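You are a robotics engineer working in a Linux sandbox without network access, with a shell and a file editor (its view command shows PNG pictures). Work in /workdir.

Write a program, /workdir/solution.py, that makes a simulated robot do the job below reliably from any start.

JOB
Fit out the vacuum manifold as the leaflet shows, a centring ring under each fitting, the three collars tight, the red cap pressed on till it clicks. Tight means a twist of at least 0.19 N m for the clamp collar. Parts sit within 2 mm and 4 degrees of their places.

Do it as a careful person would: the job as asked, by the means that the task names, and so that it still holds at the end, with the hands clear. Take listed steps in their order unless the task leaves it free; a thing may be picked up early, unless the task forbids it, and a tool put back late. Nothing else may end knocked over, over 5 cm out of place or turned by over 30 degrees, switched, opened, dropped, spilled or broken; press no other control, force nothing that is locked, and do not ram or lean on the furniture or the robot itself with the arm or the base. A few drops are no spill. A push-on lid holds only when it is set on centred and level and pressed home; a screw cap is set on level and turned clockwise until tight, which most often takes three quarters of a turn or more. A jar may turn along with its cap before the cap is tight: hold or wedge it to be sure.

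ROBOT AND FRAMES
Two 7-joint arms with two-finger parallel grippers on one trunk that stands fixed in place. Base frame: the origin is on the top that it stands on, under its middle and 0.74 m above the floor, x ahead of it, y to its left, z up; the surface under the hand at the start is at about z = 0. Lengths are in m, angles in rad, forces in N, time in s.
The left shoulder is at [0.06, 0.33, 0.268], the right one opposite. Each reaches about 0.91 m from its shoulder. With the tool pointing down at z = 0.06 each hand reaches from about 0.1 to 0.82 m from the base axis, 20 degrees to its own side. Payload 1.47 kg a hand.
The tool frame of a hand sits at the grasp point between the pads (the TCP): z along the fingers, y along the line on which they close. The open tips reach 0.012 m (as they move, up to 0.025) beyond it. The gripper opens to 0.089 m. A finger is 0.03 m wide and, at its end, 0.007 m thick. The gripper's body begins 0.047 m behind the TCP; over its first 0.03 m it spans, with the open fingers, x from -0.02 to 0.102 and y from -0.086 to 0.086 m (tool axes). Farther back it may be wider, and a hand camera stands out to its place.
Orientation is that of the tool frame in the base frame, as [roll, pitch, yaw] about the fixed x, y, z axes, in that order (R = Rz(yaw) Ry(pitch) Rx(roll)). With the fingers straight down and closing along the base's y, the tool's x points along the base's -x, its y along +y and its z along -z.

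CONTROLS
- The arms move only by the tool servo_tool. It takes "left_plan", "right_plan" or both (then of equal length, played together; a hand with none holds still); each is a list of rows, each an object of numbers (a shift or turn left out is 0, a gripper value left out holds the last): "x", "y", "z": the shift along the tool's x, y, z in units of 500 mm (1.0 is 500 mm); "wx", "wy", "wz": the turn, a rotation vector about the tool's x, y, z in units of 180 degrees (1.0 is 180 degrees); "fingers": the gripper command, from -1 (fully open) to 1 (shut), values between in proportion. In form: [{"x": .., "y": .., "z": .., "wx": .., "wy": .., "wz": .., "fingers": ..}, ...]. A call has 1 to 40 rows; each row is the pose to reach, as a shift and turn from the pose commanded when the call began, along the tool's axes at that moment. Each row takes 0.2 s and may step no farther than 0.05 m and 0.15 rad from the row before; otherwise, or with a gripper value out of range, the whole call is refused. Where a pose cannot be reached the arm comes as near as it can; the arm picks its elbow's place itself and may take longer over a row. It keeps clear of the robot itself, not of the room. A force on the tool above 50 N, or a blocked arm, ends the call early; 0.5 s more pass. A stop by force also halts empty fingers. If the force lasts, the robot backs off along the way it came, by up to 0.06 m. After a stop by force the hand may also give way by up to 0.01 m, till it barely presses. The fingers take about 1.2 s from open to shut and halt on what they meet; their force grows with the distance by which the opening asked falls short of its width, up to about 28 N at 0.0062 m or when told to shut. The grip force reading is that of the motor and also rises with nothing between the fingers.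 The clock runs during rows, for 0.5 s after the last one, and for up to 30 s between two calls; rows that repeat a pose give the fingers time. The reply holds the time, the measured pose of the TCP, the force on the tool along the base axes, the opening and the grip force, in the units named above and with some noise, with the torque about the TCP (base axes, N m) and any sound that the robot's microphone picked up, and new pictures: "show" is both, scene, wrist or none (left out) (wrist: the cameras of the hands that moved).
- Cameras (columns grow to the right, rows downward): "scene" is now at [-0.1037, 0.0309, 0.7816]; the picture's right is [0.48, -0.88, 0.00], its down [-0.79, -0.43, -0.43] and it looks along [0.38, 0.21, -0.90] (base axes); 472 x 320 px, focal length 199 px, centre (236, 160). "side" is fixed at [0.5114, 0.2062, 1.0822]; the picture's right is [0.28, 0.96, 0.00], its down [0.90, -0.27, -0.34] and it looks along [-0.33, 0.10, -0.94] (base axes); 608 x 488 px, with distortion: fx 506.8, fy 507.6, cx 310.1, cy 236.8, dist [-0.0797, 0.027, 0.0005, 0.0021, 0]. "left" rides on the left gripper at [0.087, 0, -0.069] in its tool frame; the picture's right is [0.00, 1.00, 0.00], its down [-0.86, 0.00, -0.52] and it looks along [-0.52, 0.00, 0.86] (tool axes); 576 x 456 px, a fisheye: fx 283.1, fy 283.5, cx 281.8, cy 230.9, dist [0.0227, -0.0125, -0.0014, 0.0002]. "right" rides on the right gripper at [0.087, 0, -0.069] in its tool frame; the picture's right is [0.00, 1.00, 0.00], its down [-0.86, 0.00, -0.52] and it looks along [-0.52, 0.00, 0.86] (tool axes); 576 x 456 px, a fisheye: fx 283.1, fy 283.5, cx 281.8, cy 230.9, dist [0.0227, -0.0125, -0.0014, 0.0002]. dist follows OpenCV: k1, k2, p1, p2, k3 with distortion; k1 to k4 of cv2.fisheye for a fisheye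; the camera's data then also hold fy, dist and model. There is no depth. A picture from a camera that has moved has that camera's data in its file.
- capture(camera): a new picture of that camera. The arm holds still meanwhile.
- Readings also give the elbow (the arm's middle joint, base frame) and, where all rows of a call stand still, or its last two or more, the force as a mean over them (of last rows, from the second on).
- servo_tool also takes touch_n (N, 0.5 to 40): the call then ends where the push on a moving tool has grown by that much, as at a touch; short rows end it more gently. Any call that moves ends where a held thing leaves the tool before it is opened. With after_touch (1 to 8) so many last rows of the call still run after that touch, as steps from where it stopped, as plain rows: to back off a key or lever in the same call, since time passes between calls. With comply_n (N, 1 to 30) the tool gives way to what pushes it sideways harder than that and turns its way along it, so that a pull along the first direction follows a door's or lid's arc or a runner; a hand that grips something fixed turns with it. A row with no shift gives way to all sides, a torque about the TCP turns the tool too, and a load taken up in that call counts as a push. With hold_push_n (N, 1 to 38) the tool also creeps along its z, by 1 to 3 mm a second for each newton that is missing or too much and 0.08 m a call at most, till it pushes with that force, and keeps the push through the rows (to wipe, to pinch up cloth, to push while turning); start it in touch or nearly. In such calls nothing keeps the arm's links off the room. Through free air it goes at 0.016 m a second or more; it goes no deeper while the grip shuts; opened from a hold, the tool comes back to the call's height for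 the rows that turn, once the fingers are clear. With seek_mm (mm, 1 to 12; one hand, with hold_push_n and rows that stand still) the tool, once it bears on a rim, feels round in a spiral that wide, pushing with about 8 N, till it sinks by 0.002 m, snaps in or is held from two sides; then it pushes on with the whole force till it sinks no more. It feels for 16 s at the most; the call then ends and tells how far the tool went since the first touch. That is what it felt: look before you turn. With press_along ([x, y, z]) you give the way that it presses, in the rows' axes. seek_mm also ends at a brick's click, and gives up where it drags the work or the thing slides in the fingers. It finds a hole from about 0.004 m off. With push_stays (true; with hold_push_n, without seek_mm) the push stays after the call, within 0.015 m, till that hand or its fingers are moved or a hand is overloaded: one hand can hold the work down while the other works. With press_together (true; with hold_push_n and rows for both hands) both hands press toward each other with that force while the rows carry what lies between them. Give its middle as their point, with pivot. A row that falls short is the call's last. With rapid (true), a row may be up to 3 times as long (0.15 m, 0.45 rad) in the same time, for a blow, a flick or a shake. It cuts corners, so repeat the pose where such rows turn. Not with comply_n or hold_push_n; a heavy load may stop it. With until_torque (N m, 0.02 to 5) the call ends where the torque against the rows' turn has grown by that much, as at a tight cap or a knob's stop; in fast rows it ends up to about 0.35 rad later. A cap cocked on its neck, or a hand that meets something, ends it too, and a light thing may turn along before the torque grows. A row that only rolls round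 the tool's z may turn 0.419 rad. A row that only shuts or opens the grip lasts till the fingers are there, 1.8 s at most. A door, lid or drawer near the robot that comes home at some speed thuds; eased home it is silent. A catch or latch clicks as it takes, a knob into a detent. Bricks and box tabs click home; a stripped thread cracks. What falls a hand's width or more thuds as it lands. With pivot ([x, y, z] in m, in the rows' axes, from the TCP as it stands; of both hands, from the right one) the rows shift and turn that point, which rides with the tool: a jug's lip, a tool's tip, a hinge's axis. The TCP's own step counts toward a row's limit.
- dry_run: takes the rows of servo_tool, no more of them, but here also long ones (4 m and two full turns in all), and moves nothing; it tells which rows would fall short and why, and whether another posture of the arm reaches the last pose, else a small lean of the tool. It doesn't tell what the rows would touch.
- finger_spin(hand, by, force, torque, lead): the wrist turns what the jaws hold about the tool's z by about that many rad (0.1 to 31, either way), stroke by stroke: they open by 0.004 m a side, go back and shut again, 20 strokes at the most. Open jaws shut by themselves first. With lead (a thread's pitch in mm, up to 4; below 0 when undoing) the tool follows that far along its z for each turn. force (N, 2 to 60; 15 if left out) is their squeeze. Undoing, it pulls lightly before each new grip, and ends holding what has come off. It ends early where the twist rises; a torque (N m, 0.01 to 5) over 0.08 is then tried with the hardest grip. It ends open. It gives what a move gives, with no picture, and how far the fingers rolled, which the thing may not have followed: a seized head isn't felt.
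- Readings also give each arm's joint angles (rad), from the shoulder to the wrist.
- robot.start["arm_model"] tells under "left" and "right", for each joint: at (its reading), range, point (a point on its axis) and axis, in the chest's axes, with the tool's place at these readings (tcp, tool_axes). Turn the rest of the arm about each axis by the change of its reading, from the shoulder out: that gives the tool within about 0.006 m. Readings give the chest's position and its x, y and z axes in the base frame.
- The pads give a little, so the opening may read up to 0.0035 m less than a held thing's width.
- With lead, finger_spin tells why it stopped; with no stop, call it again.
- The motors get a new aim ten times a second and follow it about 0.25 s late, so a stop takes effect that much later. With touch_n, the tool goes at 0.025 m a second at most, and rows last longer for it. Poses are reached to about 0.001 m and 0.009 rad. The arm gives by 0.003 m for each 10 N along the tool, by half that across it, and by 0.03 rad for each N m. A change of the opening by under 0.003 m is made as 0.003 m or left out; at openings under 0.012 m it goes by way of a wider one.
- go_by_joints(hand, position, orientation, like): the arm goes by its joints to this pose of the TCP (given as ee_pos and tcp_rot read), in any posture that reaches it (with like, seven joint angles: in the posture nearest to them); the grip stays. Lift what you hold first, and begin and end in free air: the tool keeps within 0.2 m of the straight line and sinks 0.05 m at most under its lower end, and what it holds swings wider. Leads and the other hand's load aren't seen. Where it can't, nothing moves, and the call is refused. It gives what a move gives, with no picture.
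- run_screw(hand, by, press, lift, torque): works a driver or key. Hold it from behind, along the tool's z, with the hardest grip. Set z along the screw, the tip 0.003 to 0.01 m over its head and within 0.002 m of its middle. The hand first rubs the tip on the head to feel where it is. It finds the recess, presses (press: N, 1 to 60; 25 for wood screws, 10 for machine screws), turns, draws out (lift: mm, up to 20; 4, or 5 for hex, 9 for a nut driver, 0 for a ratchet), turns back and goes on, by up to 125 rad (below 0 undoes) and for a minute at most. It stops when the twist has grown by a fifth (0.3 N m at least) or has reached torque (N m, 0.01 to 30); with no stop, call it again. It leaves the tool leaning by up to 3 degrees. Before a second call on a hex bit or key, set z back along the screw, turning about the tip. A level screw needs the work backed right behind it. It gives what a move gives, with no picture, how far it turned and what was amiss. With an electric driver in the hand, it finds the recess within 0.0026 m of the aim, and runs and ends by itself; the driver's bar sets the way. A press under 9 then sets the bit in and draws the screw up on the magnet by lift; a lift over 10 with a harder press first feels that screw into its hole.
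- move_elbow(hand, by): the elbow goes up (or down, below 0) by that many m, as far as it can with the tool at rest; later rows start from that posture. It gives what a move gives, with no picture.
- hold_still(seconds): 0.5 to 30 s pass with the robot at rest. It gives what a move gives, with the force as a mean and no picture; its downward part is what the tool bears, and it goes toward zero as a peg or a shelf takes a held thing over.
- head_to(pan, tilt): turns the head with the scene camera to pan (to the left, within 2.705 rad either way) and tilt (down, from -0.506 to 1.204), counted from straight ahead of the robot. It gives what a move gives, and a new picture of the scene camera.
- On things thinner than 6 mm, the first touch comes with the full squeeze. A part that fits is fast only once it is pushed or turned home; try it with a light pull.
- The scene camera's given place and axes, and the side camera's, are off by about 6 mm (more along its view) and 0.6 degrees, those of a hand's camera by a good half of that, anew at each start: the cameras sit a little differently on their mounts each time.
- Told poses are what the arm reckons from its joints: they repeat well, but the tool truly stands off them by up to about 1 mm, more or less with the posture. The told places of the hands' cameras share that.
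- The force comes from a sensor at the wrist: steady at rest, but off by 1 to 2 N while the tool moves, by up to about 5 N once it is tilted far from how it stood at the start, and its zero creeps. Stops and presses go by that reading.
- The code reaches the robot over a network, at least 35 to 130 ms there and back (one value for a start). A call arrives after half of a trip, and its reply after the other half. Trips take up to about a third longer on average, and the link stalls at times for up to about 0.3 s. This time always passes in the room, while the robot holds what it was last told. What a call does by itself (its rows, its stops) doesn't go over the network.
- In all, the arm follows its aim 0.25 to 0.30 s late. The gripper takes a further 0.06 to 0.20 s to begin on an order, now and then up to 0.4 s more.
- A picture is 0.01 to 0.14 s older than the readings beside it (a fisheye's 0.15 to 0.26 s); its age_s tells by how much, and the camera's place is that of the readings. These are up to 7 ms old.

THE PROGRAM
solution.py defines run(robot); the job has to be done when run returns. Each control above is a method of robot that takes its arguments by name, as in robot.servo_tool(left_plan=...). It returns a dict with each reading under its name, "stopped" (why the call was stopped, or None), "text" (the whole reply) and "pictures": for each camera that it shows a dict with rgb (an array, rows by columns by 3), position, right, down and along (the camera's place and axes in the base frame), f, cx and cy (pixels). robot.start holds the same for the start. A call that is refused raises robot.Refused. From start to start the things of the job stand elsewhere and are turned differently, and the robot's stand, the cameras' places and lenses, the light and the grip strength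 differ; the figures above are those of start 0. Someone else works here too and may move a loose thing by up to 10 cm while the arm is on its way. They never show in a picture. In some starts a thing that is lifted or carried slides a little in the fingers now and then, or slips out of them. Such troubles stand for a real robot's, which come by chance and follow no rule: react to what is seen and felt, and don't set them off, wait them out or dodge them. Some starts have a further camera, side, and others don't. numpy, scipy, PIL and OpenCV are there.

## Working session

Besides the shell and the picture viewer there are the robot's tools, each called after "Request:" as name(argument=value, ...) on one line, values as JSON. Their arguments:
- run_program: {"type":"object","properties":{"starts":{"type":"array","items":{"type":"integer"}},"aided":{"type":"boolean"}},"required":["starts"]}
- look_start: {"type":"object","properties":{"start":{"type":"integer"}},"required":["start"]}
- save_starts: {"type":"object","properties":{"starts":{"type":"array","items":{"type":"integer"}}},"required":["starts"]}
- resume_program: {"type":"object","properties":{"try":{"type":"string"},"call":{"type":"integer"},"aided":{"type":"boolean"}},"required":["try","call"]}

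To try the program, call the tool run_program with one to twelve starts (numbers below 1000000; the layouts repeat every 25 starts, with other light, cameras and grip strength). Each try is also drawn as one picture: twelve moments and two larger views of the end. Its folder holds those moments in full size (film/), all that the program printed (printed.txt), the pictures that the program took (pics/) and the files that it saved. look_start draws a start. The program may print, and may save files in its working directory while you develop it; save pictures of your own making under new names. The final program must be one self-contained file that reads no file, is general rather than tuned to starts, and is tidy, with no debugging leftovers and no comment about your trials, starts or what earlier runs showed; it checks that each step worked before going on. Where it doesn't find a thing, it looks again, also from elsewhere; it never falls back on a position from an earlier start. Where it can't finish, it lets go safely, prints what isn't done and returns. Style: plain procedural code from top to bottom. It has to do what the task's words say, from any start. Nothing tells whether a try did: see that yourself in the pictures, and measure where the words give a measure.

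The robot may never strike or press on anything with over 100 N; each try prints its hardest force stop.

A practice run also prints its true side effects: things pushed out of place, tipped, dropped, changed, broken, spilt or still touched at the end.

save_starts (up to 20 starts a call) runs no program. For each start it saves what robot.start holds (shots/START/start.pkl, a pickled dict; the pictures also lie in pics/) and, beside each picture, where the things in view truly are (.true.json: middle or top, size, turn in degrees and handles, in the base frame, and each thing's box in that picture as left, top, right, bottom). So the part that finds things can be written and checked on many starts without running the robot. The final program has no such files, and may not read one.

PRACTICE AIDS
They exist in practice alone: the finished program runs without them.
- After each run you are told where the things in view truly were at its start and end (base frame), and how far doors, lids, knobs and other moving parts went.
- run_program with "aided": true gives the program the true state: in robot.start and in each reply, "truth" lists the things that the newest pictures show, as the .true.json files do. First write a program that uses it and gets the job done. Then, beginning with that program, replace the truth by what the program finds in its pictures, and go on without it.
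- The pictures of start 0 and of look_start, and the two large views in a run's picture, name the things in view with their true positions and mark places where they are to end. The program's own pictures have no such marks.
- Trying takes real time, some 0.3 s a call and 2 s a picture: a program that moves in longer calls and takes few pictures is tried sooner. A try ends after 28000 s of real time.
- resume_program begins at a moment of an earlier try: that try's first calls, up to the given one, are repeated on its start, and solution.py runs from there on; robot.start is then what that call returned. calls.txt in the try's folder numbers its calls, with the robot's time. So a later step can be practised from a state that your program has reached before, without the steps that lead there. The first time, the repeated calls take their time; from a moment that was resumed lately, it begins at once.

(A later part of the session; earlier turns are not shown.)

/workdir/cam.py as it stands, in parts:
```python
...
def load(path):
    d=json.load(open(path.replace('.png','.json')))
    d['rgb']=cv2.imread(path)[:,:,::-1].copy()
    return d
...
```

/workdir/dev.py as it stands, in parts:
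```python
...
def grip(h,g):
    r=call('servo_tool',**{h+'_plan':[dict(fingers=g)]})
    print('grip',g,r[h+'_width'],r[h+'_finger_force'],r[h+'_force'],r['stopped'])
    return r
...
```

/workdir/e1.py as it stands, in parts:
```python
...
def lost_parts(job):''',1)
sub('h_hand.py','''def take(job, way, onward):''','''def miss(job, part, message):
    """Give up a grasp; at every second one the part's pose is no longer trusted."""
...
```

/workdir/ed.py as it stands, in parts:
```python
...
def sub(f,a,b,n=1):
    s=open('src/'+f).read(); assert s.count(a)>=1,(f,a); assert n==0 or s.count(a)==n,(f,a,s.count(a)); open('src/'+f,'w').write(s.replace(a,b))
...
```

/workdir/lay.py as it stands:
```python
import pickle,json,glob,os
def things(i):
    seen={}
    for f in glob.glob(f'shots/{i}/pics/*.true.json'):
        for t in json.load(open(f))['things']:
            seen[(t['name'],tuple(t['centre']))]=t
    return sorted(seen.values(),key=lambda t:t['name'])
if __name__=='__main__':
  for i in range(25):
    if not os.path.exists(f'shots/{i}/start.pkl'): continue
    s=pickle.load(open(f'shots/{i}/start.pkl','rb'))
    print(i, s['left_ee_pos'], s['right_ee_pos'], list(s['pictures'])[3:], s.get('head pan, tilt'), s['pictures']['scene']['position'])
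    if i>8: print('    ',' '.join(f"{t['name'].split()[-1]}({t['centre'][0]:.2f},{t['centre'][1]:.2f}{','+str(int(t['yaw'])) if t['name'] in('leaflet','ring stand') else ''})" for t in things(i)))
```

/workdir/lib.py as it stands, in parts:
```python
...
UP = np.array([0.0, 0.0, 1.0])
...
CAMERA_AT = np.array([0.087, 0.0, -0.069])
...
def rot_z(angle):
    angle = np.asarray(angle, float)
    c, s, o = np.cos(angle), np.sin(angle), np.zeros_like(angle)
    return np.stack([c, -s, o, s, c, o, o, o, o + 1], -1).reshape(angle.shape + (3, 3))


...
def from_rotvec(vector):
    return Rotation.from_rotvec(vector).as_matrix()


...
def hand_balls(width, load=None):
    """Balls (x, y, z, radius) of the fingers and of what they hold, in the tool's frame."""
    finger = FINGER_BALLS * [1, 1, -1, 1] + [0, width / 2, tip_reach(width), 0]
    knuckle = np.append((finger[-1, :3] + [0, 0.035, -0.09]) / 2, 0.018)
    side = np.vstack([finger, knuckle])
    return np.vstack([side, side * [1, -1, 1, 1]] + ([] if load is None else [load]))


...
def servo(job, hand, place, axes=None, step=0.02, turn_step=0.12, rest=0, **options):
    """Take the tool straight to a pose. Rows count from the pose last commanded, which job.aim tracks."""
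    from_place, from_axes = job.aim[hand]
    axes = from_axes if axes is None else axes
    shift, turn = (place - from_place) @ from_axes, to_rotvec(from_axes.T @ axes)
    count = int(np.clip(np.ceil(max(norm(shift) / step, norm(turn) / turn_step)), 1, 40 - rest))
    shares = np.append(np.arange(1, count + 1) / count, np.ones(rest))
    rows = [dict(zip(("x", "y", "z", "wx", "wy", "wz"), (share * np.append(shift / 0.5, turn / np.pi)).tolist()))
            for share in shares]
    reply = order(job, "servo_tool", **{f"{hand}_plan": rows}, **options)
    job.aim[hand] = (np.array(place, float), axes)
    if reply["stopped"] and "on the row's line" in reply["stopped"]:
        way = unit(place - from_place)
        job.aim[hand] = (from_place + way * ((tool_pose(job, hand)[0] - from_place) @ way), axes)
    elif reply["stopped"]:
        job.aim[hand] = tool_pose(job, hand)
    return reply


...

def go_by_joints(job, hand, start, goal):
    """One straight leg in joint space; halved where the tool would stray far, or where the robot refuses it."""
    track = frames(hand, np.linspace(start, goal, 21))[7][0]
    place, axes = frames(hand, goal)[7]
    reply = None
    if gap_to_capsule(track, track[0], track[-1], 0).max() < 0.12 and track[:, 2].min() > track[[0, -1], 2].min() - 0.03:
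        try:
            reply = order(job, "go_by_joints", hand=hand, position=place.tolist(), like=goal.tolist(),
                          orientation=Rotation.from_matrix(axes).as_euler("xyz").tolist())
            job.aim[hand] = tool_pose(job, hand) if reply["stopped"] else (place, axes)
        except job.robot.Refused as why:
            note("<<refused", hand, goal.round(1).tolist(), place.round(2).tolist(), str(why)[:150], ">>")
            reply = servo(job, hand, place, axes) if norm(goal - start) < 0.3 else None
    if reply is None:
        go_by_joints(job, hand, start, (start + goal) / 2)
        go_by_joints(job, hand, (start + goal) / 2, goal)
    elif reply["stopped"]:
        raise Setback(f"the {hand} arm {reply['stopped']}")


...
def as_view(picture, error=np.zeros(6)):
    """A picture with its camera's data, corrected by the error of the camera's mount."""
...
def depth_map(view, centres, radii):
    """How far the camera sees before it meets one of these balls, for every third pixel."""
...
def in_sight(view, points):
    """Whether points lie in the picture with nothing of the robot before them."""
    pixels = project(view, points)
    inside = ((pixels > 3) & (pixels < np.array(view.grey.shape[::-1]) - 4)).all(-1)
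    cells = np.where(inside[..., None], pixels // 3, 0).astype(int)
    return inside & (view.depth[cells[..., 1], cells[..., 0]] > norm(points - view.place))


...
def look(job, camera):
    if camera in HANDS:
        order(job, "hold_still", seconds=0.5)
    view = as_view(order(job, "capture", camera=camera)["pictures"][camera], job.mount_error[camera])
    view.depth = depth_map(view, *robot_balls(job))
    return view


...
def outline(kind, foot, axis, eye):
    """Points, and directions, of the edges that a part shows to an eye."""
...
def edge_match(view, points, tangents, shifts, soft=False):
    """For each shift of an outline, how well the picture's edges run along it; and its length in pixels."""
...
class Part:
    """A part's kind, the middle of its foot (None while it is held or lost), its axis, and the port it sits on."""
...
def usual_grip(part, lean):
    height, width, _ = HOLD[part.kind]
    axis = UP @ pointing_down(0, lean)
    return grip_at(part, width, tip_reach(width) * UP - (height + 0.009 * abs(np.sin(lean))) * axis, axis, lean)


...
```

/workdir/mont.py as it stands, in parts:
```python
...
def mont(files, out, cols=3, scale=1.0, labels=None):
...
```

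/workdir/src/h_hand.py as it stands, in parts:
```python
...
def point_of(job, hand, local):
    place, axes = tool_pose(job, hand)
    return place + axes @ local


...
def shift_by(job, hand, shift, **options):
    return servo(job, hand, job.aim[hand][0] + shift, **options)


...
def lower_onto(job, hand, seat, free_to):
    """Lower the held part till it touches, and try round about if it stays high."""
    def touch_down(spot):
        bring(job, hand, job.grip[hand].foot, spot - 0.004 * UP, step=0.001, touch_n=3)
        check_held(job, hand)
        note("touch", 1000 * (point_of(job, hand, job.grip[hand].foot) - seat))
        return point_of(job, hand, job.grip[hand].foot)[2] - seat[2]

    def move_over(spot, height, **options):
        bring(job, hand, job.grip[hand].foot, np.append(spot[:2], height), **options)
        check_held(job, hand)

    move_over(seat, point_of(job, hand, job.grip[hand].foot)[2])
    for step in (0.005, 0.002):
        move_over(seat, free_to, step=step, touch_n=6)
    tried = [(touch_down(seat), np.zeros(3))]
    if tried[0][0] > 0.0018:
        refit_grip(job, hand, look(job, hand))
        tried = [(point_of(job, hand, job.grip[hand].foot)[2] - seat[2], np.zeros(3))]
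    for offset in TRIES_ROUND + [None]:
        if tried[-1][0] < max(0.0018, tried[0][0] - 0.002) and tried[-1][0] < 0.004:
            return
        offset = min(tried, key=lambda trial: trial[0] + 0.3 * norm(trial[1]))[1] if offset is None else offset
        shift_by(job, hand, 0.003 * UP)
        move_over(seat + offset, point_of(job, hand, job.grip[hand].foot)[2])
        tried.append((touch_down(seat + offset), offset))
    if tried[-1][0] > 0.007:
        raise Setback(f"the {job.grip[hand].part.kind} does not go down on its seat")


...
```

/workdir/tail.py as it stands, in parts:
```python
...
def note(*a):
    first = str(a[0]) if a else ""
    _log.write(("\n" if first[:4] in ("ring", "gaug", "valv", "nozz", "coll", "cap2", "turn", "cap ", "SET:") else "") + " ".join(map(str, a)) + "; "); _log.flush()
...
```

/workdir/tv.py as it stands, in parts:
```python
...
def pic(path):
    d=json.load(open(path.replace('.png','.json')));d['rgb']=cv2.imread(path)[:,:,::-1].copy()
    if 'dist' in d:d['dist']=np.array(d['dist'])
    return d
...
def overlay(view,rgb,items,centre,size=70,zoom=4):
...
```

View /workdir/runs/030_start215/film.png

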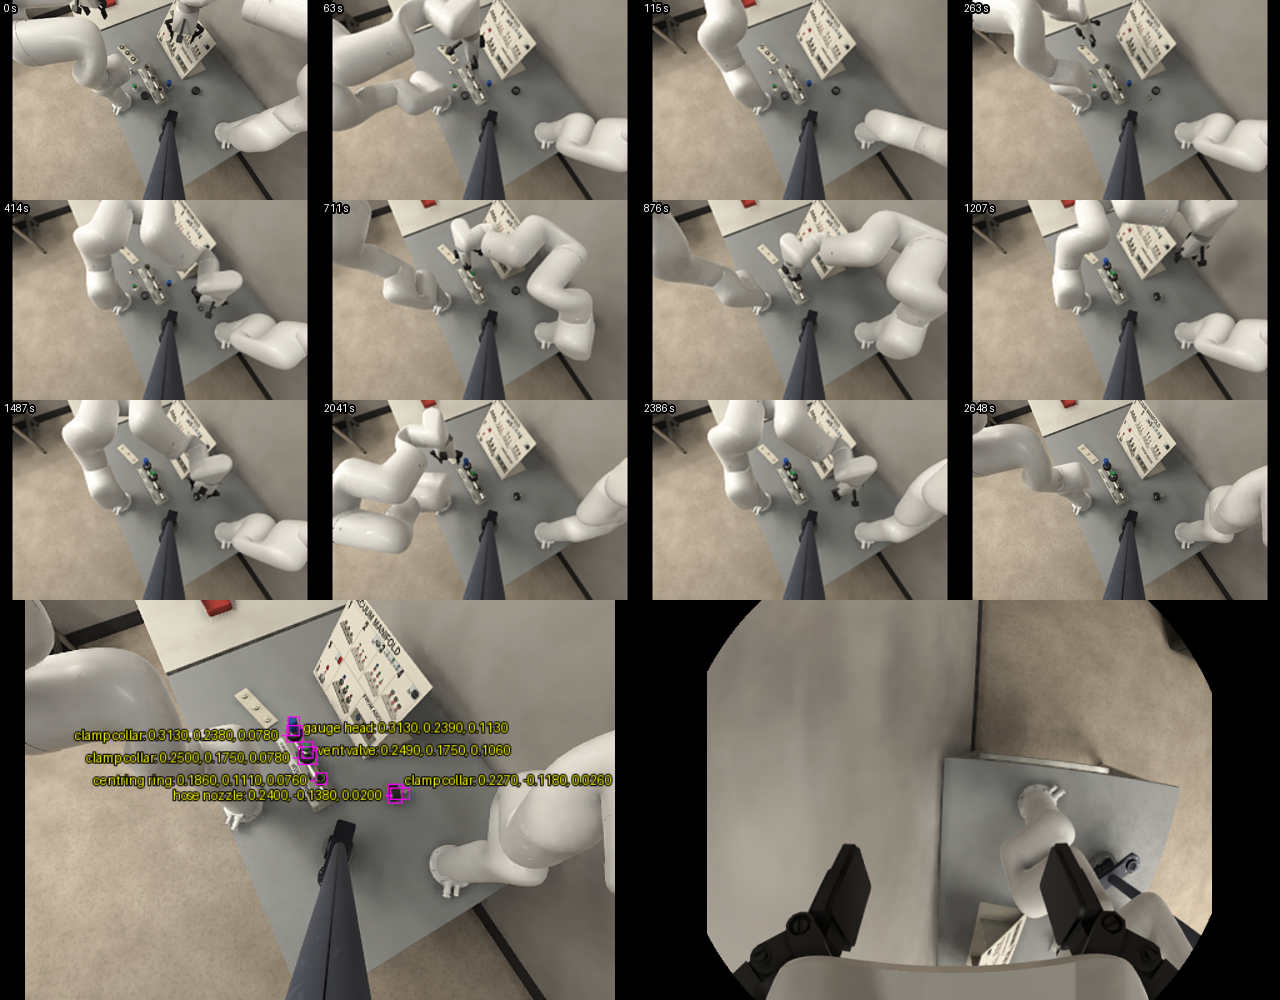

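View /workdir/runs/030_start218/film.png

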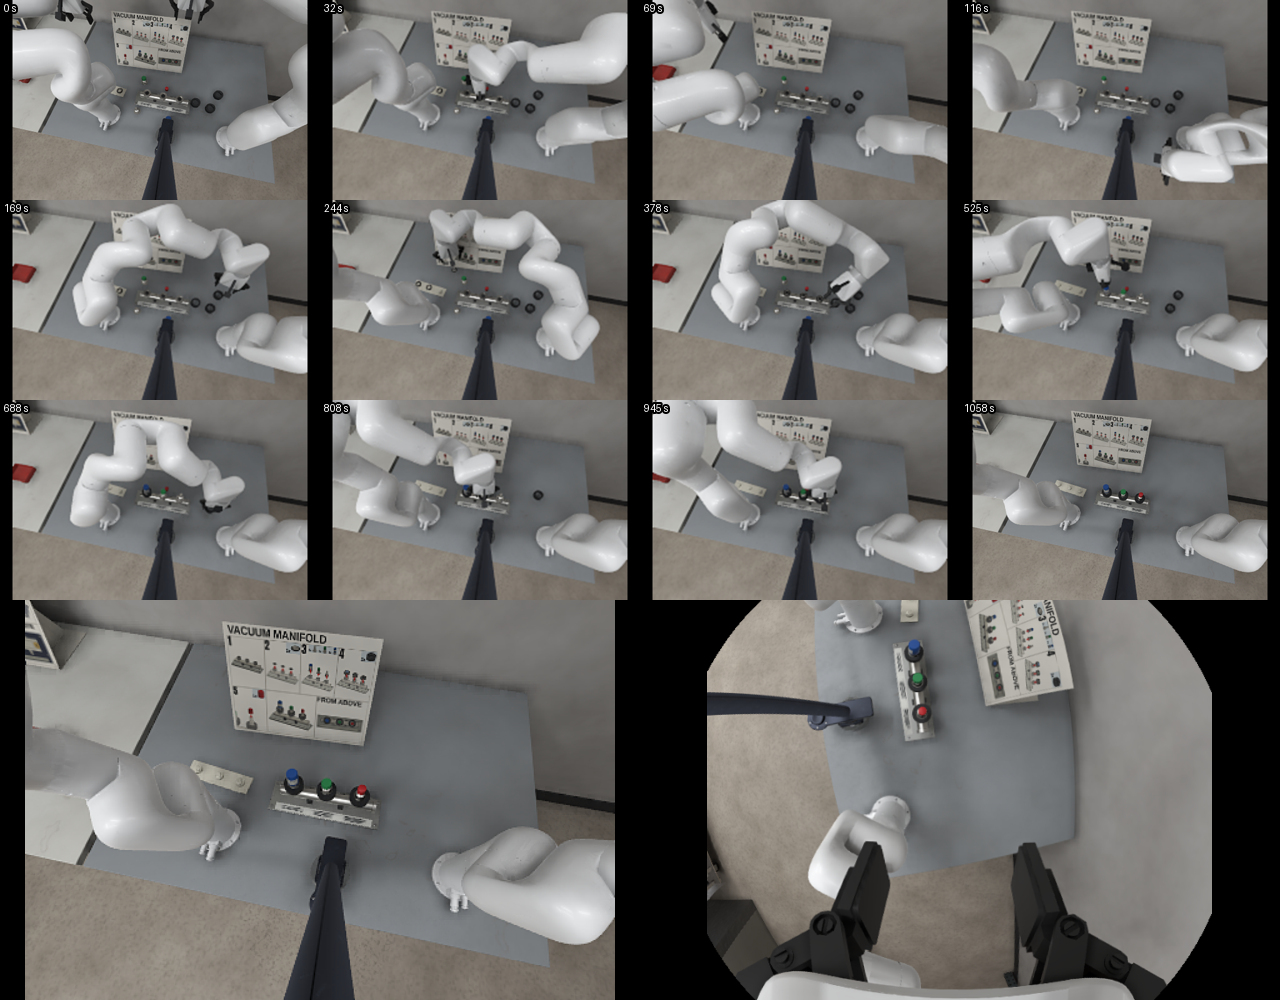

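```bash
cd /workdir; ls runs/030_start215/pics | wc -l; ls runs/030_start215/pics | sed -n '1,4p'; grep -c . runs/030_start215/calls.txt; awk '{print $1,$2,$4}' runs/030_start215/calls.txt | sed -n '455,640p' | sed 's/servo_tool/s/;s/go_by_joints/J/;s/hold_still/h/;s/capture/CAP/' | awk '{printf "%s:%s ", $1,$3} $3=="CAP"{printf "(%ss)\n",$2}' | cut -c1-420; cat mont.py
```

```text
464
000_left.json
000_left.png
000_right.json
000_right.png
1255
455:CAP (771.4s)
456:s 457:s 458:s 459:h 460:CAP (779.5s)
461:s 462:s 463:s 464:J 465:J 466:h 467:CAP (789.0s)
468:s 469:s 470:s 471:s 472:s 473:s 474:h 475:CAP (807.5s)
476:J 477:J 478:J 479:s 480:h 481:CAP (816.6s)
482:s 483:s 484:s 485:h 486:s 487:s 488:s 489:s 490:h 491:s 492:s 493:s 494:s 495:h 496:s 497:s 498:s 499:s 500:h 501:s 502:s 503:s 504:s 505:h 506:s 507:s 508:s 509:s 510:h 511:s 512:s 513:s 514:s 515:h 516:s 517:s 518:s 519:s 520:h 521:s 522:s 523:s 524:s 525:s 526:s 527:s 528:s 529:s 530:s 531:s 532:J 533:J 534:J 535:s 536:h 537:CAP (930.0s)
538:s 539:s 540:s 541:h 542:CAP (938.2s)
543:s 544:s 545:s 546:J 547:J 548:J 549:J 550:h 551:CAP (954.9s)
552:s 553:s 554:s 555:s 556:h 557:CAP (969.0s)
558:s 559:s 560:s 561:s 562:s 563:s 564:s 565:s 566:s 567:s 568:s 569:s 570:s 571:s 572:s 573:s 574:s 575:s 576:s 577:s 578:s 579:s 580:s 581:s 582:s 583:s 584:s 585:s 586:s 587:s 588:s 589:s 590:s 591:s 592:s 593:s 594:s 595:s 596:s 597:s 598:s 599:J 600:s 601:s 602:J 603:s 604:h 605:CAP (1024.1s)
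606:J 607:J 608:J 609:J 610:h 611:CAP (1038.8s)
612:J 613:h 614:CAP (1043.5s)
615:J 616:J 617:J 618:J 619:s 620:h 621:CAP (1059.1s)
622:J 623:h 624:CAP (1062.2s)
625:J 626:h 627:CAP (1067.9s)
628:J 629:J 630:J 631:J 632:J 633:h 634:CAP (1081.2s)
635:J 636:J 637:h 638:CAP (1087.3s)
639:J 640:h 
import sys, cv2, numpy as np
def mont(files, out, cols=3, scale=1.0, labels=None):
    ims=[cv2.imread(f) if isinstance(f,str) else f for f in files]
    ims=[cv2.resize(i,None,fx=scale,fy=scale,interpolation=cv2.INTER_CUBIC if scale>1 else cv2.INTER_AREA) if scale!=1 else i for i in ims]
    H=max(i.shape[0] for i in ims); W=max(i.shape[1] for i in ims)
    rows=(len(ims)+cols-1)//cols
    M=np.zeros((rows*H,cols*W,3),np.uint8)
    for k,i in enumerate(ims):
        r,c=divmod(k,cols)
        M[r*H:r*H+i.shape[0],c*W:c*W+i.shape[1]]=i
        l=labels[k] if labels else (files[k][-24:] if isinstance(files[k],str) else str(k))
        cv2.putText(M,str(l),(c*W+3,r*H+14),0,0.45,(0,255,255),1)
    cv2.imwrite(out,M)
if __name__=='__main__':
    mont(sys.argv[4:],sys.argv[1],int(sys.argv[2]),float(sys.argv[3]))
```

```bash
cd /workdir && ls runs/030_start215/pics | grep png | awk -F_ '$1>=530 && $1<=615' | tr '\n' ' '; python3 - <<'EOF'
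import glob,cv2,json,numpy as np
from mont import mont
fs=[f for f in sorted(glob.glob('runs/030_start215/pics/*.png')) if 536<=int(f.split('/')[-1].split('_')[0])<=606]
print(fs)
ims=[cv2.resize(cv2.imread(f)[110:370,150:410],None,fx=1.8,fy=1.8,interpolation=cv2.INTER_CUBIC) for f in fs]
mont(ims,'v/a.png',3,1,[f[-14:] for f in fs])
for f in fs:
    d=json.load(open(f[:-3]+'json'));print(f[-14:],np.round(d['position'],4),np.round(d['along'],3),np.round(d['right'],3))
EOF
sed -n '556,560p' runs/030_start215/calls.txt
```

```text
532_right.png 591_right.png 596_right.png 605_right.png 611_right.png ['runs/030_start215/pics/591_right.png', 'runs/030_start215/pics/596_right.png', 'runs/030_start215/pics/605_right.png']
/591_right.png [-0.213  -0.1415  0.178 ] [ 0.504  0.505 -0.701] [-0.708  0.706 -0.001]
/596_right.png [-0.1935 -0.1248  0.0782] [ 0.504  0.505 -0.701] [-0.708  0.706 -0.   ]
/605_right.png [0.1852 0.2179 0.2602] [ 0.001 -0.714 -0.7  ] [ 1.     0.002 -0.   ]
556 968.9 s hold_still
557 969.0 s capture
558 970.2 s servo_tool
559 971.0 s servo_tool
560 972.7 s servo_tool
```

```bash
cd /workdir && python3 - <<'EOF'
import glob,cv2,json,numpy as np
from mont import mont
fs=[f for f in sorted(glob.glob('runs/030_start215/pics/*.png')) if 590<=int(f.split('/')[-1].split('_')[0])<=670 and len(f.split('/')[-1].split('_')[0])==3]
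ims=[cv2.resize(cv2.imread(f)[110:370,150:410],None,fx=1.8,fy=1.8,interpolation=cv2.INTER_CUBIC) for f in fs]
mont(ims,'v/a.png',3,1,[f[-14:] for f in fs])
for f in fs:
    d=json.load(open(f[:-3]+'json'));print(f[-14:],np.round(d['position'],4),np.round(d['along'],3),np.round(d['right'],3))
EOF
```

```text
/591_right.png [-0.213  -0.1415  0.178 ] [ 0.504  0.505 -0.701] [-0.708  0.706 -0.001]
/596_right.png [-0.1935 -0.1248  0.0782] [ 0.504  0.505 -0.701] [-0.708  0.706 -0.   ]
/605_right.png [0.1852 0.2179 0.2602] [ 0.001 -0.714 -0.7  ] [ 1.     0.002 -0.   ]
/611_right.png [0.185  0.2165 0.1542] [ 0.002 -0.714 -0.7  ] [ 1.     0.002 -0.   ]
/660_right.png [ 0.2974 -0.1514  0.2865] [-0.451  0.254 -0.856] [-0.499 -0.867  0.005]
/667_right.png [-0.1996 -0.1725  0.1814] [-0.004 -0.518 -0.855] [ 1.    -0.001 -0.004]
/670_right.png [-0.2581 -0.3128  0.1816] [ 0.363  0.368 -0.856] [-0.707  0.707  0.004]
```

View /workdir/v/a.png

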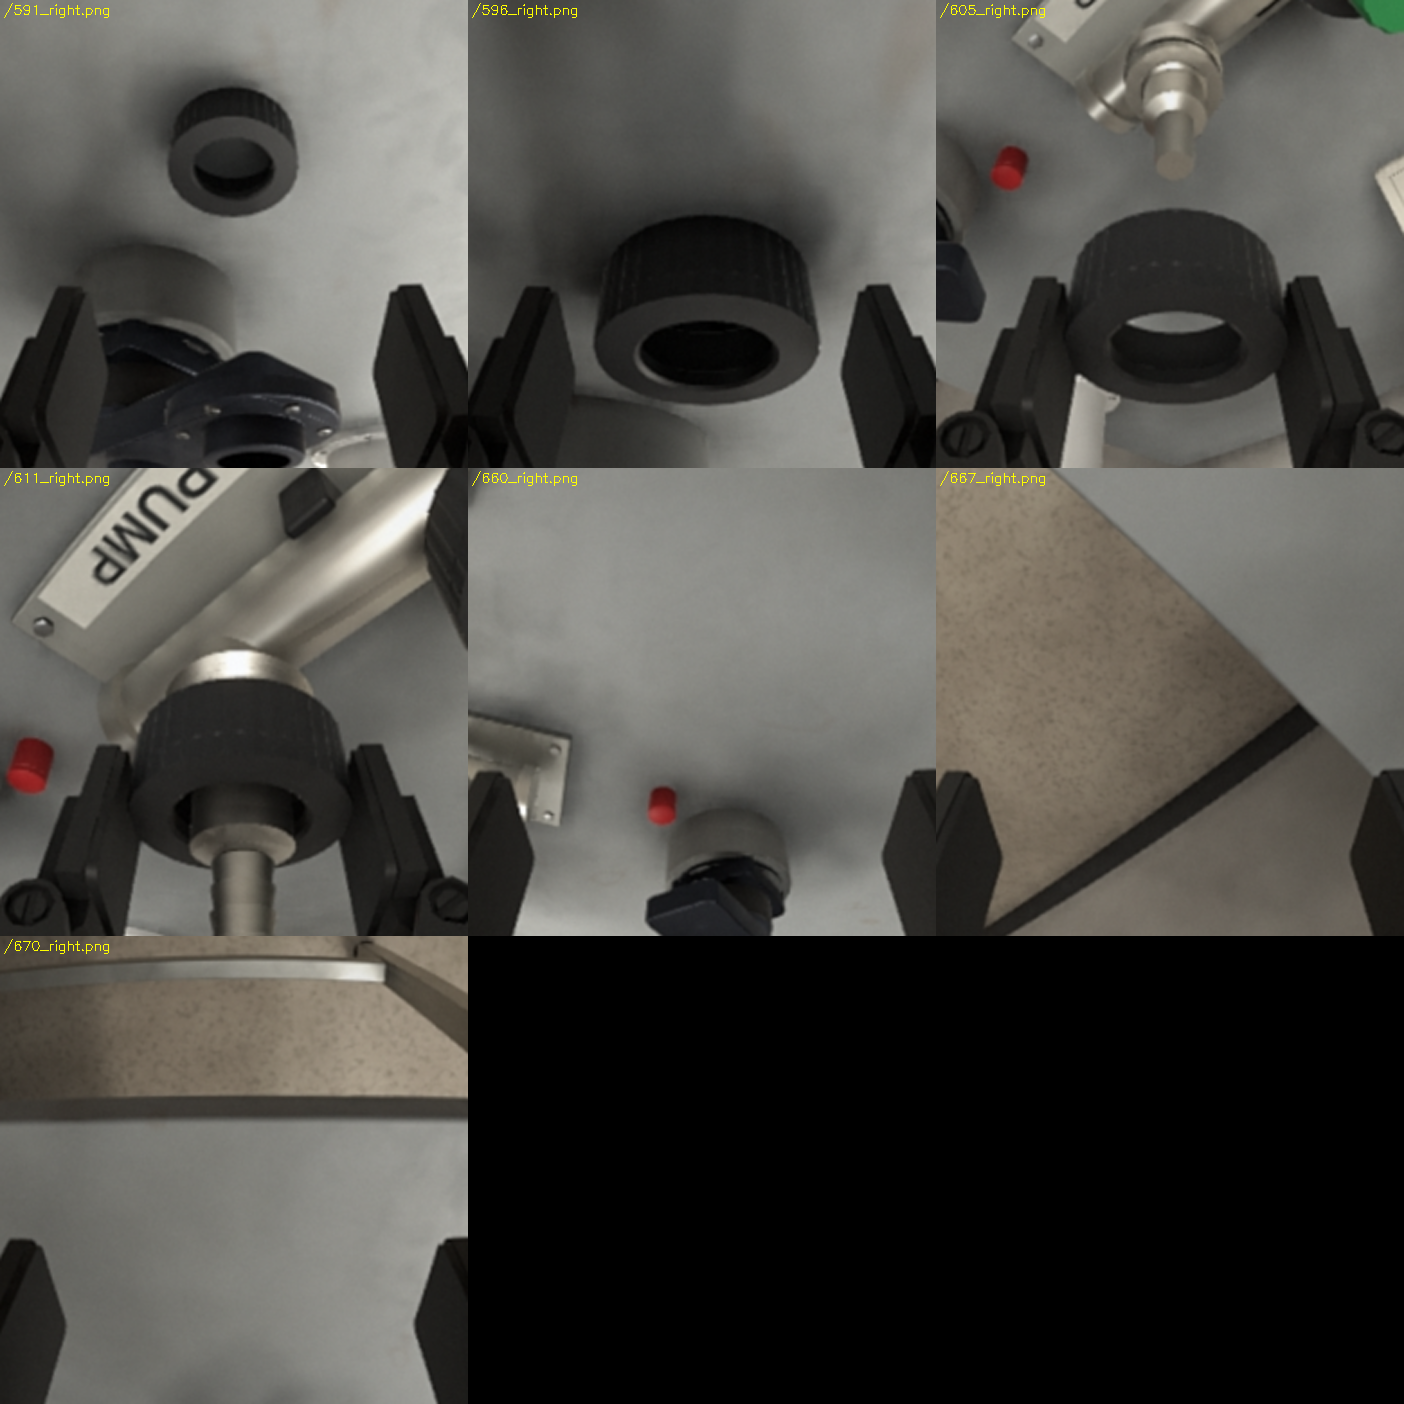

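```bash
cd /workdir && cat > t42.py <<'EOF'
from tv import *
CAM=np.array([[0,1,0],[-0.8575,0,-0.5145],[-0.5145,0,0.8575]]).T
def toolof(v):
    place,axes=v.told; R=axes@CAM.T; return place-R@CAMERA_AT,R
def scan(v,foot0,ref,R):
    out=[]
    for tilt in np.arange(-0.3,0.31,0.04):
        axis=from_rotvec(tilt*R[:,1])@ref
        sh=np.array(list(itertools.product(np.arange(-.005,.0051,.0004),np.arange(-.003,.0031,.0004),np.arange(-.005,.0051,.0005))))@R.T
        P,T=outline('collar',foot0,axis,v.place);s=in_sight(v,P)
        m,_=edge_match(v,P[s][::2],T[s][::2],sh);out.append((m.max(),tilt,foot0+sh[m.argmax()],axis))
    return out
ims=[]
for n,w in ((596,0.069),(605,0.052),(611,0.052)):
    p=pic(f'runs/030_start215/pics/{n}_right.png');v=as_view(p);place,R=toolof(v)
    b=hand_balls(w);v.depth=depth_map(v,place+b[:,:3]@R.T,b[:,3])
    g=usual_grip(Part('collar'),-0.25);foot0=place+R@g.foot
    o=scan(v,foot0,UP,R);best=max(o,key=lambda x:x[0])
    print(n,np.round([x[0] for x in o],2),'tilt %.2f'%best[1],1000*((best[2]-place)@R-g.foot),best[2],R[:,2])
    ims.append(overlay(v,p['rgb'],[('collar',best[2],best[3])],best[2]+0.012*UP,78,3))
mont(ims,'v/a.png',3,1)
EOF
python3 t42.py
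```

```text
596 [0.23 0.25 0.25 0.25 0.29 0.31 0.38 0.55 0.54 0.38 0.33 0.3  0.26 0.21 0.19 0.2 ] tilt -0.02 [-0.2     0.2     3.5006] [-0.1172 -0.0481 -0.0026] [ 0.1776  0.1776 -0.968 ]
605 [0.23 0.24 0.26 0.28 0.28 0.37 0.44 0.4  0.32 0.26 0.22 0.22 0.18 0.19 0.19 0.2 ] tilt -0.06 [0.2    0.2    4.5006] [0.1856 0.1098 0.1784] [ 0.0003 -0.2521 -0.9677]
611 [0.12 0.13 0.14 0.14 0.16 0.2  0.28 0.33 0.27 0.21 0.15 0.16 0.13 0.08 0.07 0.1 ] tilt -0.02 [1.4001 0.2    3.5006] [0.1854 0.1098 0.0731] [ 0.0005 -0.2523 -0.9677]
```

View /workdir/v/a.png

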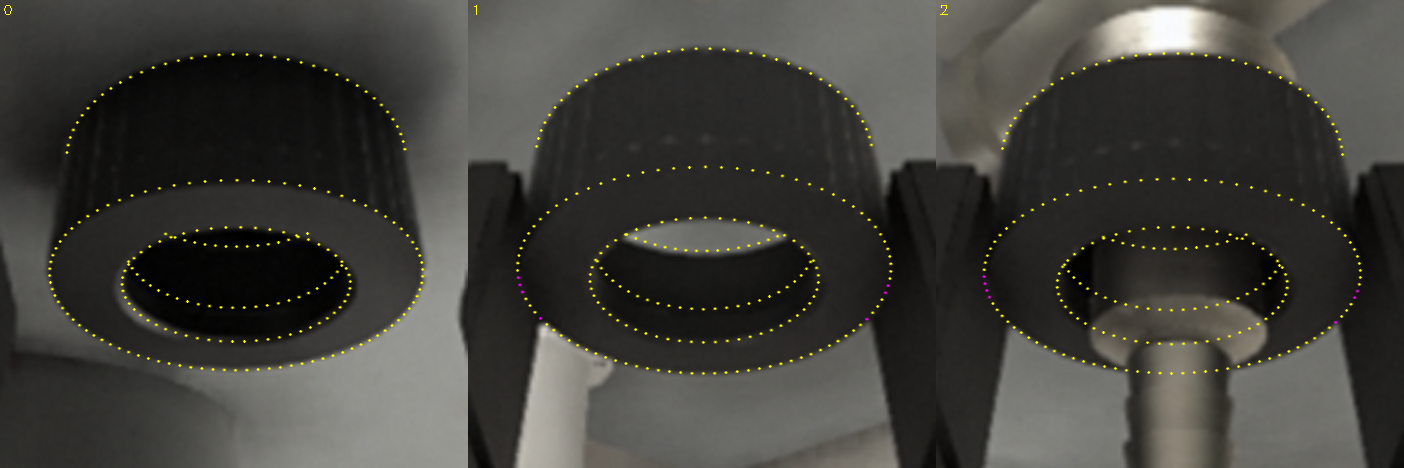

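```bash
cd /workdir && cat > t43.py <<'EOF'
import glob,re,numpy as np
from collections import defaultdict
first=defaultdict(list)
for d in sorted(glob.glob('runs/0[12][0-9]_*')):
    if int(d[5:8])<17: continue
    try: L=open(d+'/log.txt').read().splitlines()
    except: continue
    for i,l in enumerate(L):
        m=re.match(r'(ring|gauge|valve|nozzle|collar|cap)(\d) (\w) c\S+ l(\S+)',l)
        if not m: continue
        T=[[float(x) for x in t.split()] for t in re.findall(r'touch \[([^\]]*)\]',l)]
        if not T: continue
        first[m[1]].append((T[0][2],m[4]!='0.00>0.00'))
        if T[0][2]>1.8: print(d[5:],m[1]+m[2],m[3],m[4],re.findall(r'grip (\S+) +(\S*) ?\[([^\]]*)\]',l),re.findall(r'seat (\S+) \[([^\]]*)',l),[t[2] for t in T],re.findall(r'set (\S+)',l),L[i+1][:45] if i+1<len(L) and L[i+1][:3]=='SET' else '')
for k,v in first.items():
    v=np.array(v);print(k,len(v),np.percentile(v[v[:,1]==0,0],[0,10,50,90,100]).round(1),int(v[:,1].sum()),np.percentile(v[v[:,1]==1,0],[0,10,50,90,100]).round(1))
EOF
python3 t43.py | tr -d "'" | tr -s ' ' | cut -c1-260
```

```text
017_start3 nozzle2 l 0.00; [(0.34, , -0.2 0.1), (0.43, , -0.4 0.1)] [(0.79, 0.4 -0.6)] [4.7, 6.0, 4.6, 4.7, 4.7, 4.8, 5.4, 7.6, 7.9, 4.5, 6.3, 7.1, 7.2, 6.5] [0.44] 
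017_start8 nozzle2 r 0.00; [(0.39, , -0. 0.3), (0.34, , -0.4 4.6)] [(0.78, 0.2 -0.2)] [4.3, 4.3, 4.4, 4.4, 4.4, 4.3, 4.5, 7.4, 7.2, 7.3, 4.9, 5.5, 4.6, 4.7] [0.33] 
017_start8 cap2 r 0.00; [(0.48, , -0.4 -1.7), (0.51, , -0.2 -1.5)] [(0.30, 0.7 0.5)] [15.3, 15.2, 15.1, 15.1, 15.4, 15.3, 15.1, 15.1, 15.1, 15.1, 15.2, 15.2, 15.0, 15.0] [0.43] SET: the cap does not sit right on port 3; 
017_start8 cap2 r 0.00; [(0.46, , -0.1 -2. ), (0.46, , 0.1 -2.1)] [(0.25, 0.8 1.1)] [14.8, 14.8, 14.7, 14.7, 14.7, 14.9, 14.9, 14.8, 14.8, 14.8, 14.8, 14.8, 14.9, 14.8] [0.24] SET: the cap does not sit right on port 3; 
017_start8 cap2 r 0.00; [(0.49, , -0.5 -1.8), (0.48, , -0.3 -2. )] [(0.27, 0.2 1.6)] [14.8, 15.0, 15.0, 14.7, 14.9, 14.8, 15.0, 14.8, 14.9, 14.9, 14.9, 14.8, 14.9, 14.8] [0.40] SET: the cap does not sit right on port 3; 
017_start8 cap2 r 0.00; [(0.51, , -0.2 -1.3), (0.53, , -0.2 -1. )] [(0.30, -0.1 1.5)] [14.7, 14.6, 14.8, 14.7, 14.5, 14.5, 14.7, 14.7, 14.5, 14.7, 14.6, 14.7, 14.5, 14.5] [0.48] SET: the cap does not sit right on port 3; 
017_start8 cap2 r 0.00; [(0.52, , -0.1 -1.5), (0.55, , -0.1 -1.1)] [(0.31, -0.1 1.3)] [14.4, 14.4, 14.4, 14.6, 14.5, 14.4, 14.4, 14.4, 14.3, 14.4, 14.4, 14.3, 14.3, 14.4] [0.18] SET: the cap does not sit right on port 3; 
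020_start12 ring0 l 0.00>0.00 [(0.61, , 1.5), (0.60, , 0.1)] [(0.80, -0. -0.1)] [1.9, 2.1, 1.5] [0.77] 
020_start13 gauge0 l 0.00>0.00 [(0.51, , -0.6), (0.47, , -0.6)] [(0.77, 0.6 -1.1)] [2.1, 2.3, 0.3] [0.51] 
020_start13 nozzle2 l 0.00>0.00 [(0.49, , -0.4), (0.47, , -1.)] [(0.75, 0.4 0.2)] [1.9] [0.44] 
021_start14 ring0 l 0.00>0.00 [(0.55, , 1.9), (0.65, , -1.)] [(0.78/1.0, -0.7 -0.4)] [2.7, 2.0, 1.2] [0.77] 
021_start20 valve1 l 0.00>0.00 [(0.36, , -1.1), (0.37, , -1.1)] [(0.77/1.0, 0. -0.5)] [4.4, 1.8] [0.47] 
021_start21 ring2 l 0.00>0.00 [(0.66, , 2.), (0.61, , -0.4)] [(0.79/1.0, 0. 0.2)] [2.3, 2.4, 2.7, 2.4, 2.4, 2.8, 2.5, 3.7, 3.7, 3.6, 3.7, 2.9, 3.2, 2.7] [0.77] 
021_start21 collar1 r 0.00>0.00 [(0.51, , 0.4), (0.33, , -1.6)] [(0.47/0.9, 0.4 -1.1)] [2.7] [0.25] 
023_start54 gauge0 r 0.00>0.00 [(0.40, , 0.5), (0.38, , -0.5)] [(0.73/1.0, -0.7 0.6)] [2.8, 2.8, 2.8, 2.8, 2.8, 2.5, 2.6, 5.7, 4.4, 5.6, 5.5, 5.5, 4.0, 2.9] [0.35] 
023_start54 collar2 r 0.00>0.00 [(0.42, , 1.2), (0.24, 0.1, 0.3)] [(0.31/1.0, -0.3 -0.4)] [2.3, 2.9, 1.6] [0.38] 
023_start55 collar2 l 0.00>0.00 [(0.55, , -0.5), (0.39, , -1.3)] [(0.42/1.0, -0.2 0.6)] [2.0] [0.34] 
023_start57 valve1 r 0.25>-0.25 [(0.32, , -4.3), (0.37, , -0.1)] [(0.71/1.0, 0.9 -0.1)] [3.5, 0.7] [0.44] 
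023_start58 valve1 l 0.25>-0.25 [(0.58, , 0.9), (0.49, , 0.1)] [(0.75/1.0, 0.2 -0. )] [2.1, 1.7] [0.50] 
023_start68 ring1 l 0.00>0.00 [(0.53, , 1.7), (0.61, , -0.4)] [(0.80/1.0, -0.1 0.1)] [1.9, 2.5, 3.4, 2.3, 1.9, 1.7] [0.77] 
023_start71 valve1 l 0.50>-0.50 [(0.54, , -0.6), (0.55, , -0.8)] [(0.71/1.0, 0.3 -0.5)] [2.8, 2.6, 2.3, 0.4] [0.50] 
024_start96 ring2 l 0.00>0.00 [(0.51, , 1.3), (0.57, , -0.4)] [(0.79/1.0, -0. 0.2)] [2.2, 2.5, 2.8, 2.4, 1.6] [0.78] 
025_start107 nozzle2 r 0.00>0.00 [(0.51, , -0.2), (0.46, , -0.5)] [(0.76/1.0, 0.1 -0.4)] [2.1] [0.35] 
026_start132 cap2 r 0.00>0.00 [(0.42, , -0.), (0.40, , 1.)] [(0.48/1.0, 0.3 -0.5)] [14.9, 15.0, 15.0, 15.1, 14.9, 14.9, 15.0, 14.9, 15.0, 14.9, 14.7, 14.9, 14.8, 14.6] [] SET: the cap does not go down on its seat; 
026_start132 cap2 l 0.00>0.00 [(0.42, , 0.4), (0.37, , 0.3)] [(0.49/1.0, -0.2 -0.1)] [16.6, 16.6, 16.6, 16.4, 16.5, 16.4, 16.5, 16.5, 16.5, 16.6, 16.4, 16.6, 16.5, 16.3] [] SET: the cap does not go down on its seat; 
027_start26 collar0 r 0.00>0.00 [(0.60, , 0.3), (0.38, , -2.6)] [(0.37/0.9, 0.1 -0.6)] [2.1] [0.25] 
027_start26 collar1 r 0.00>0.00 [(0.58, , 0.), (0.40, , -1.9)] [(0.40/0.9, -0.5 -1.4)] [2.3] [0.31] 
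027_start65 collar0 r 0.25>0.25 [(0.43, , 1.9), (0.27, , 0.3)] [(0.27/0.6, -0.6 3.4)] [3.7, 5.8, 6.4, 5.7, 6.3, 7.9, 7.7, 8.7, 8.4, 8.2, 7.8, 7.1, 7.1, 7.2] [] SET: the collar does not go down on its seat;
027_start66 collar1 r 0.00>0.00 [(0.48, , 0.2), (0.33, , -2.5)] [(0.45/0.9, 0.8 -1.1)] [2.7] [0.28] 
028_start73 ring0 l 0.00>0.00 [(0.55, , 1.7), (0.59, , -0.7)] [(0.81/1.0, 0.2 -0.1)] [2.6, 2.7, 2.5, 1.9, 3.4, 3.5, 3.2, 2.7, 1.8, 3.6, 3.5, 3.3, 3.5, 2.3] [0.77] 
028_start80 ring2 l 0.00>0.00 [(0.62, , 1.3), (0.57, , -0.2)] [(0.82/1.0, 0.1 0.1)] [1.9, 2.0, 1.7] [0.79] 
ring 214 [-0.8 -0.2 0.4 1.1 2.7] 30 [-1.1 -0.7 0.5 1.2 1.4]
gauge 77 [-0.4 -0.2 0.1 1.1 2.8] 13 [-0.2 -0.1 0.1 1.3 1.7]
valve 64 [-1.7 -0.6 0.1 0.8 4.4] 18 [-0.2 -0.1 0.2 2.3 3.5]
nozzle 62 [-0.4 -0.3 0.1 1.2 2.1] 11 [-0.3 0. 1. 4.3 4.7]
collar 177 [-1.2 -0.1 0.3 1.6 2.7] 49 [-0.8 -0.2 0.3 1.5 3.7]
cap 61 [-1.6 -0.4 -0.1 0.1 16.6] 21 [-1.4 -0.5 -0.2 14.8 15.3]
```

```bash
cd /workdir && python3 - <<'EOF'
from ed import *
sub('h_hand.py','''    move_over(seat, point_of(job, hand, job.grip[hand].foot)[2])
    for step in''','''    # A collar that is round the flange drops home by itself; moving it sideways there would unseat the fitting.
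    low_enough, clear = (0.006, 0.012) if job.grip[hand].part.kind == "collar" else (0.0018, 0.0)
    move_over(seat, point_of(job, hand, job.grip[hand].foot)[2])
    for step in''',1)
sub('h_hand.py','    if tried[0][0] > 0.0018:\n','    if tried[0][0] > low_enough:\n',1)
sub('h_hand.py','if tried[-1][0] < max(0.0018, tried[0][0] - 0.002) and tried[-1][0] < 0.004:','if tried[-1][0] < max(low_enough, min(tried[0][0] - 0.002, 0.004)):',1)
sub('h_hand.py','        shift_by(job, hand, 0.003 * UP)\n','        shift_by(job, hand, max(0.003, clear - tried[-1][0]) * UP)\n',1)
EOF
cat > x6.py <<'EOF'


# dev only: aim collars off on purpose
_lower_onto = lower_onto
_done = set()
def lower_onto(job, hand, seat, free_to):
    part = job.grip[hand].part
    if part.kind == "collar" and part not in _done:
        _done.add(part)
        r = np.random.default_rng(int(abs(seat[0] * 1e7)))
        off = (0.0012 + 0.0006 * len(_done)) * rot_z(r.uniform(0, 7))[:, 0]
        note("OFF", 1000 * off[:2])
        seat = seat + off
    return _lower_onto(job, hand, seat, free_to)
EOF
cat hook.py x6.py > tail.py && python3 build.py tail.py && sed -n '/^def lower_onto/,/^def let_go/p' src/h_hand.py
```

```text
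def lower_onto(job, hand, seat, free_to):
    """Lower the held part till it touches, and try round about if it stays high."""
    def touch_down(spot):
        bring(job, hand, job.grip[hand].foot, spot - 0.004 * UP, step=0.001, touch_n=3)
        check_held(job, hand)
        note("touch", 1000 * (point_of(job, hand, job.grip[hand].foot) - seat))
        return point_of(job, hand, job.grip[hand].foot)[2] - seat[2]

    def move_over(spot, height, **options):
        bring(job, hand, job.grip[hand].foot, np.append(spot[:2], height), **options)
        check_held(job, hand)

    # A collar that is round the flange drops home by itself; moving it sideways there would unseat the fitting.
    low_enough, clear = (0.006, 0.012) if job.grip[hand].part.kind == "collar" else (0.0018, 0.0)
    move_over(seat, point_of(job, hand, job.grip[hand].foot)[2])
    for step in (0.005, 0.002):
        move_over(seat, free_to, step=step, touch_n=6)
    tried = [(touch_down(seat), np.zeros(3))]
    if tried[0][0] > low_enough:
        refit_grip(job, hand, look(job, hand))
        tried = [(point_of(job, hand, job.grip[hand].foot)[2] - seat[2], np.zeros(3))]
    for offset in TRIES_ROUND + [None]:
        if tried[-1][0] < max(low_enough, min(tried[0][0] - 0.002, 0.004)):
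            return
        offset = min(tried, key=lambda trial: trial[0] + 0.3 * norm(trial[1]))[1] if offset is None else offset
        shift_by(job, hand, max(0.003, clear - tried[-1][0]) * UP)
        move_over(seat + offset, point_of(job, hand, job.grip[hand].foot)[2])
        tried.append((touch_down(seat + offset), offset))
    if tried[-1][0] > 0.007:
        raise Setback(f"the {job.grip[hand].part.kind} does not go down on its seat")


def let_go(job, hand):
```

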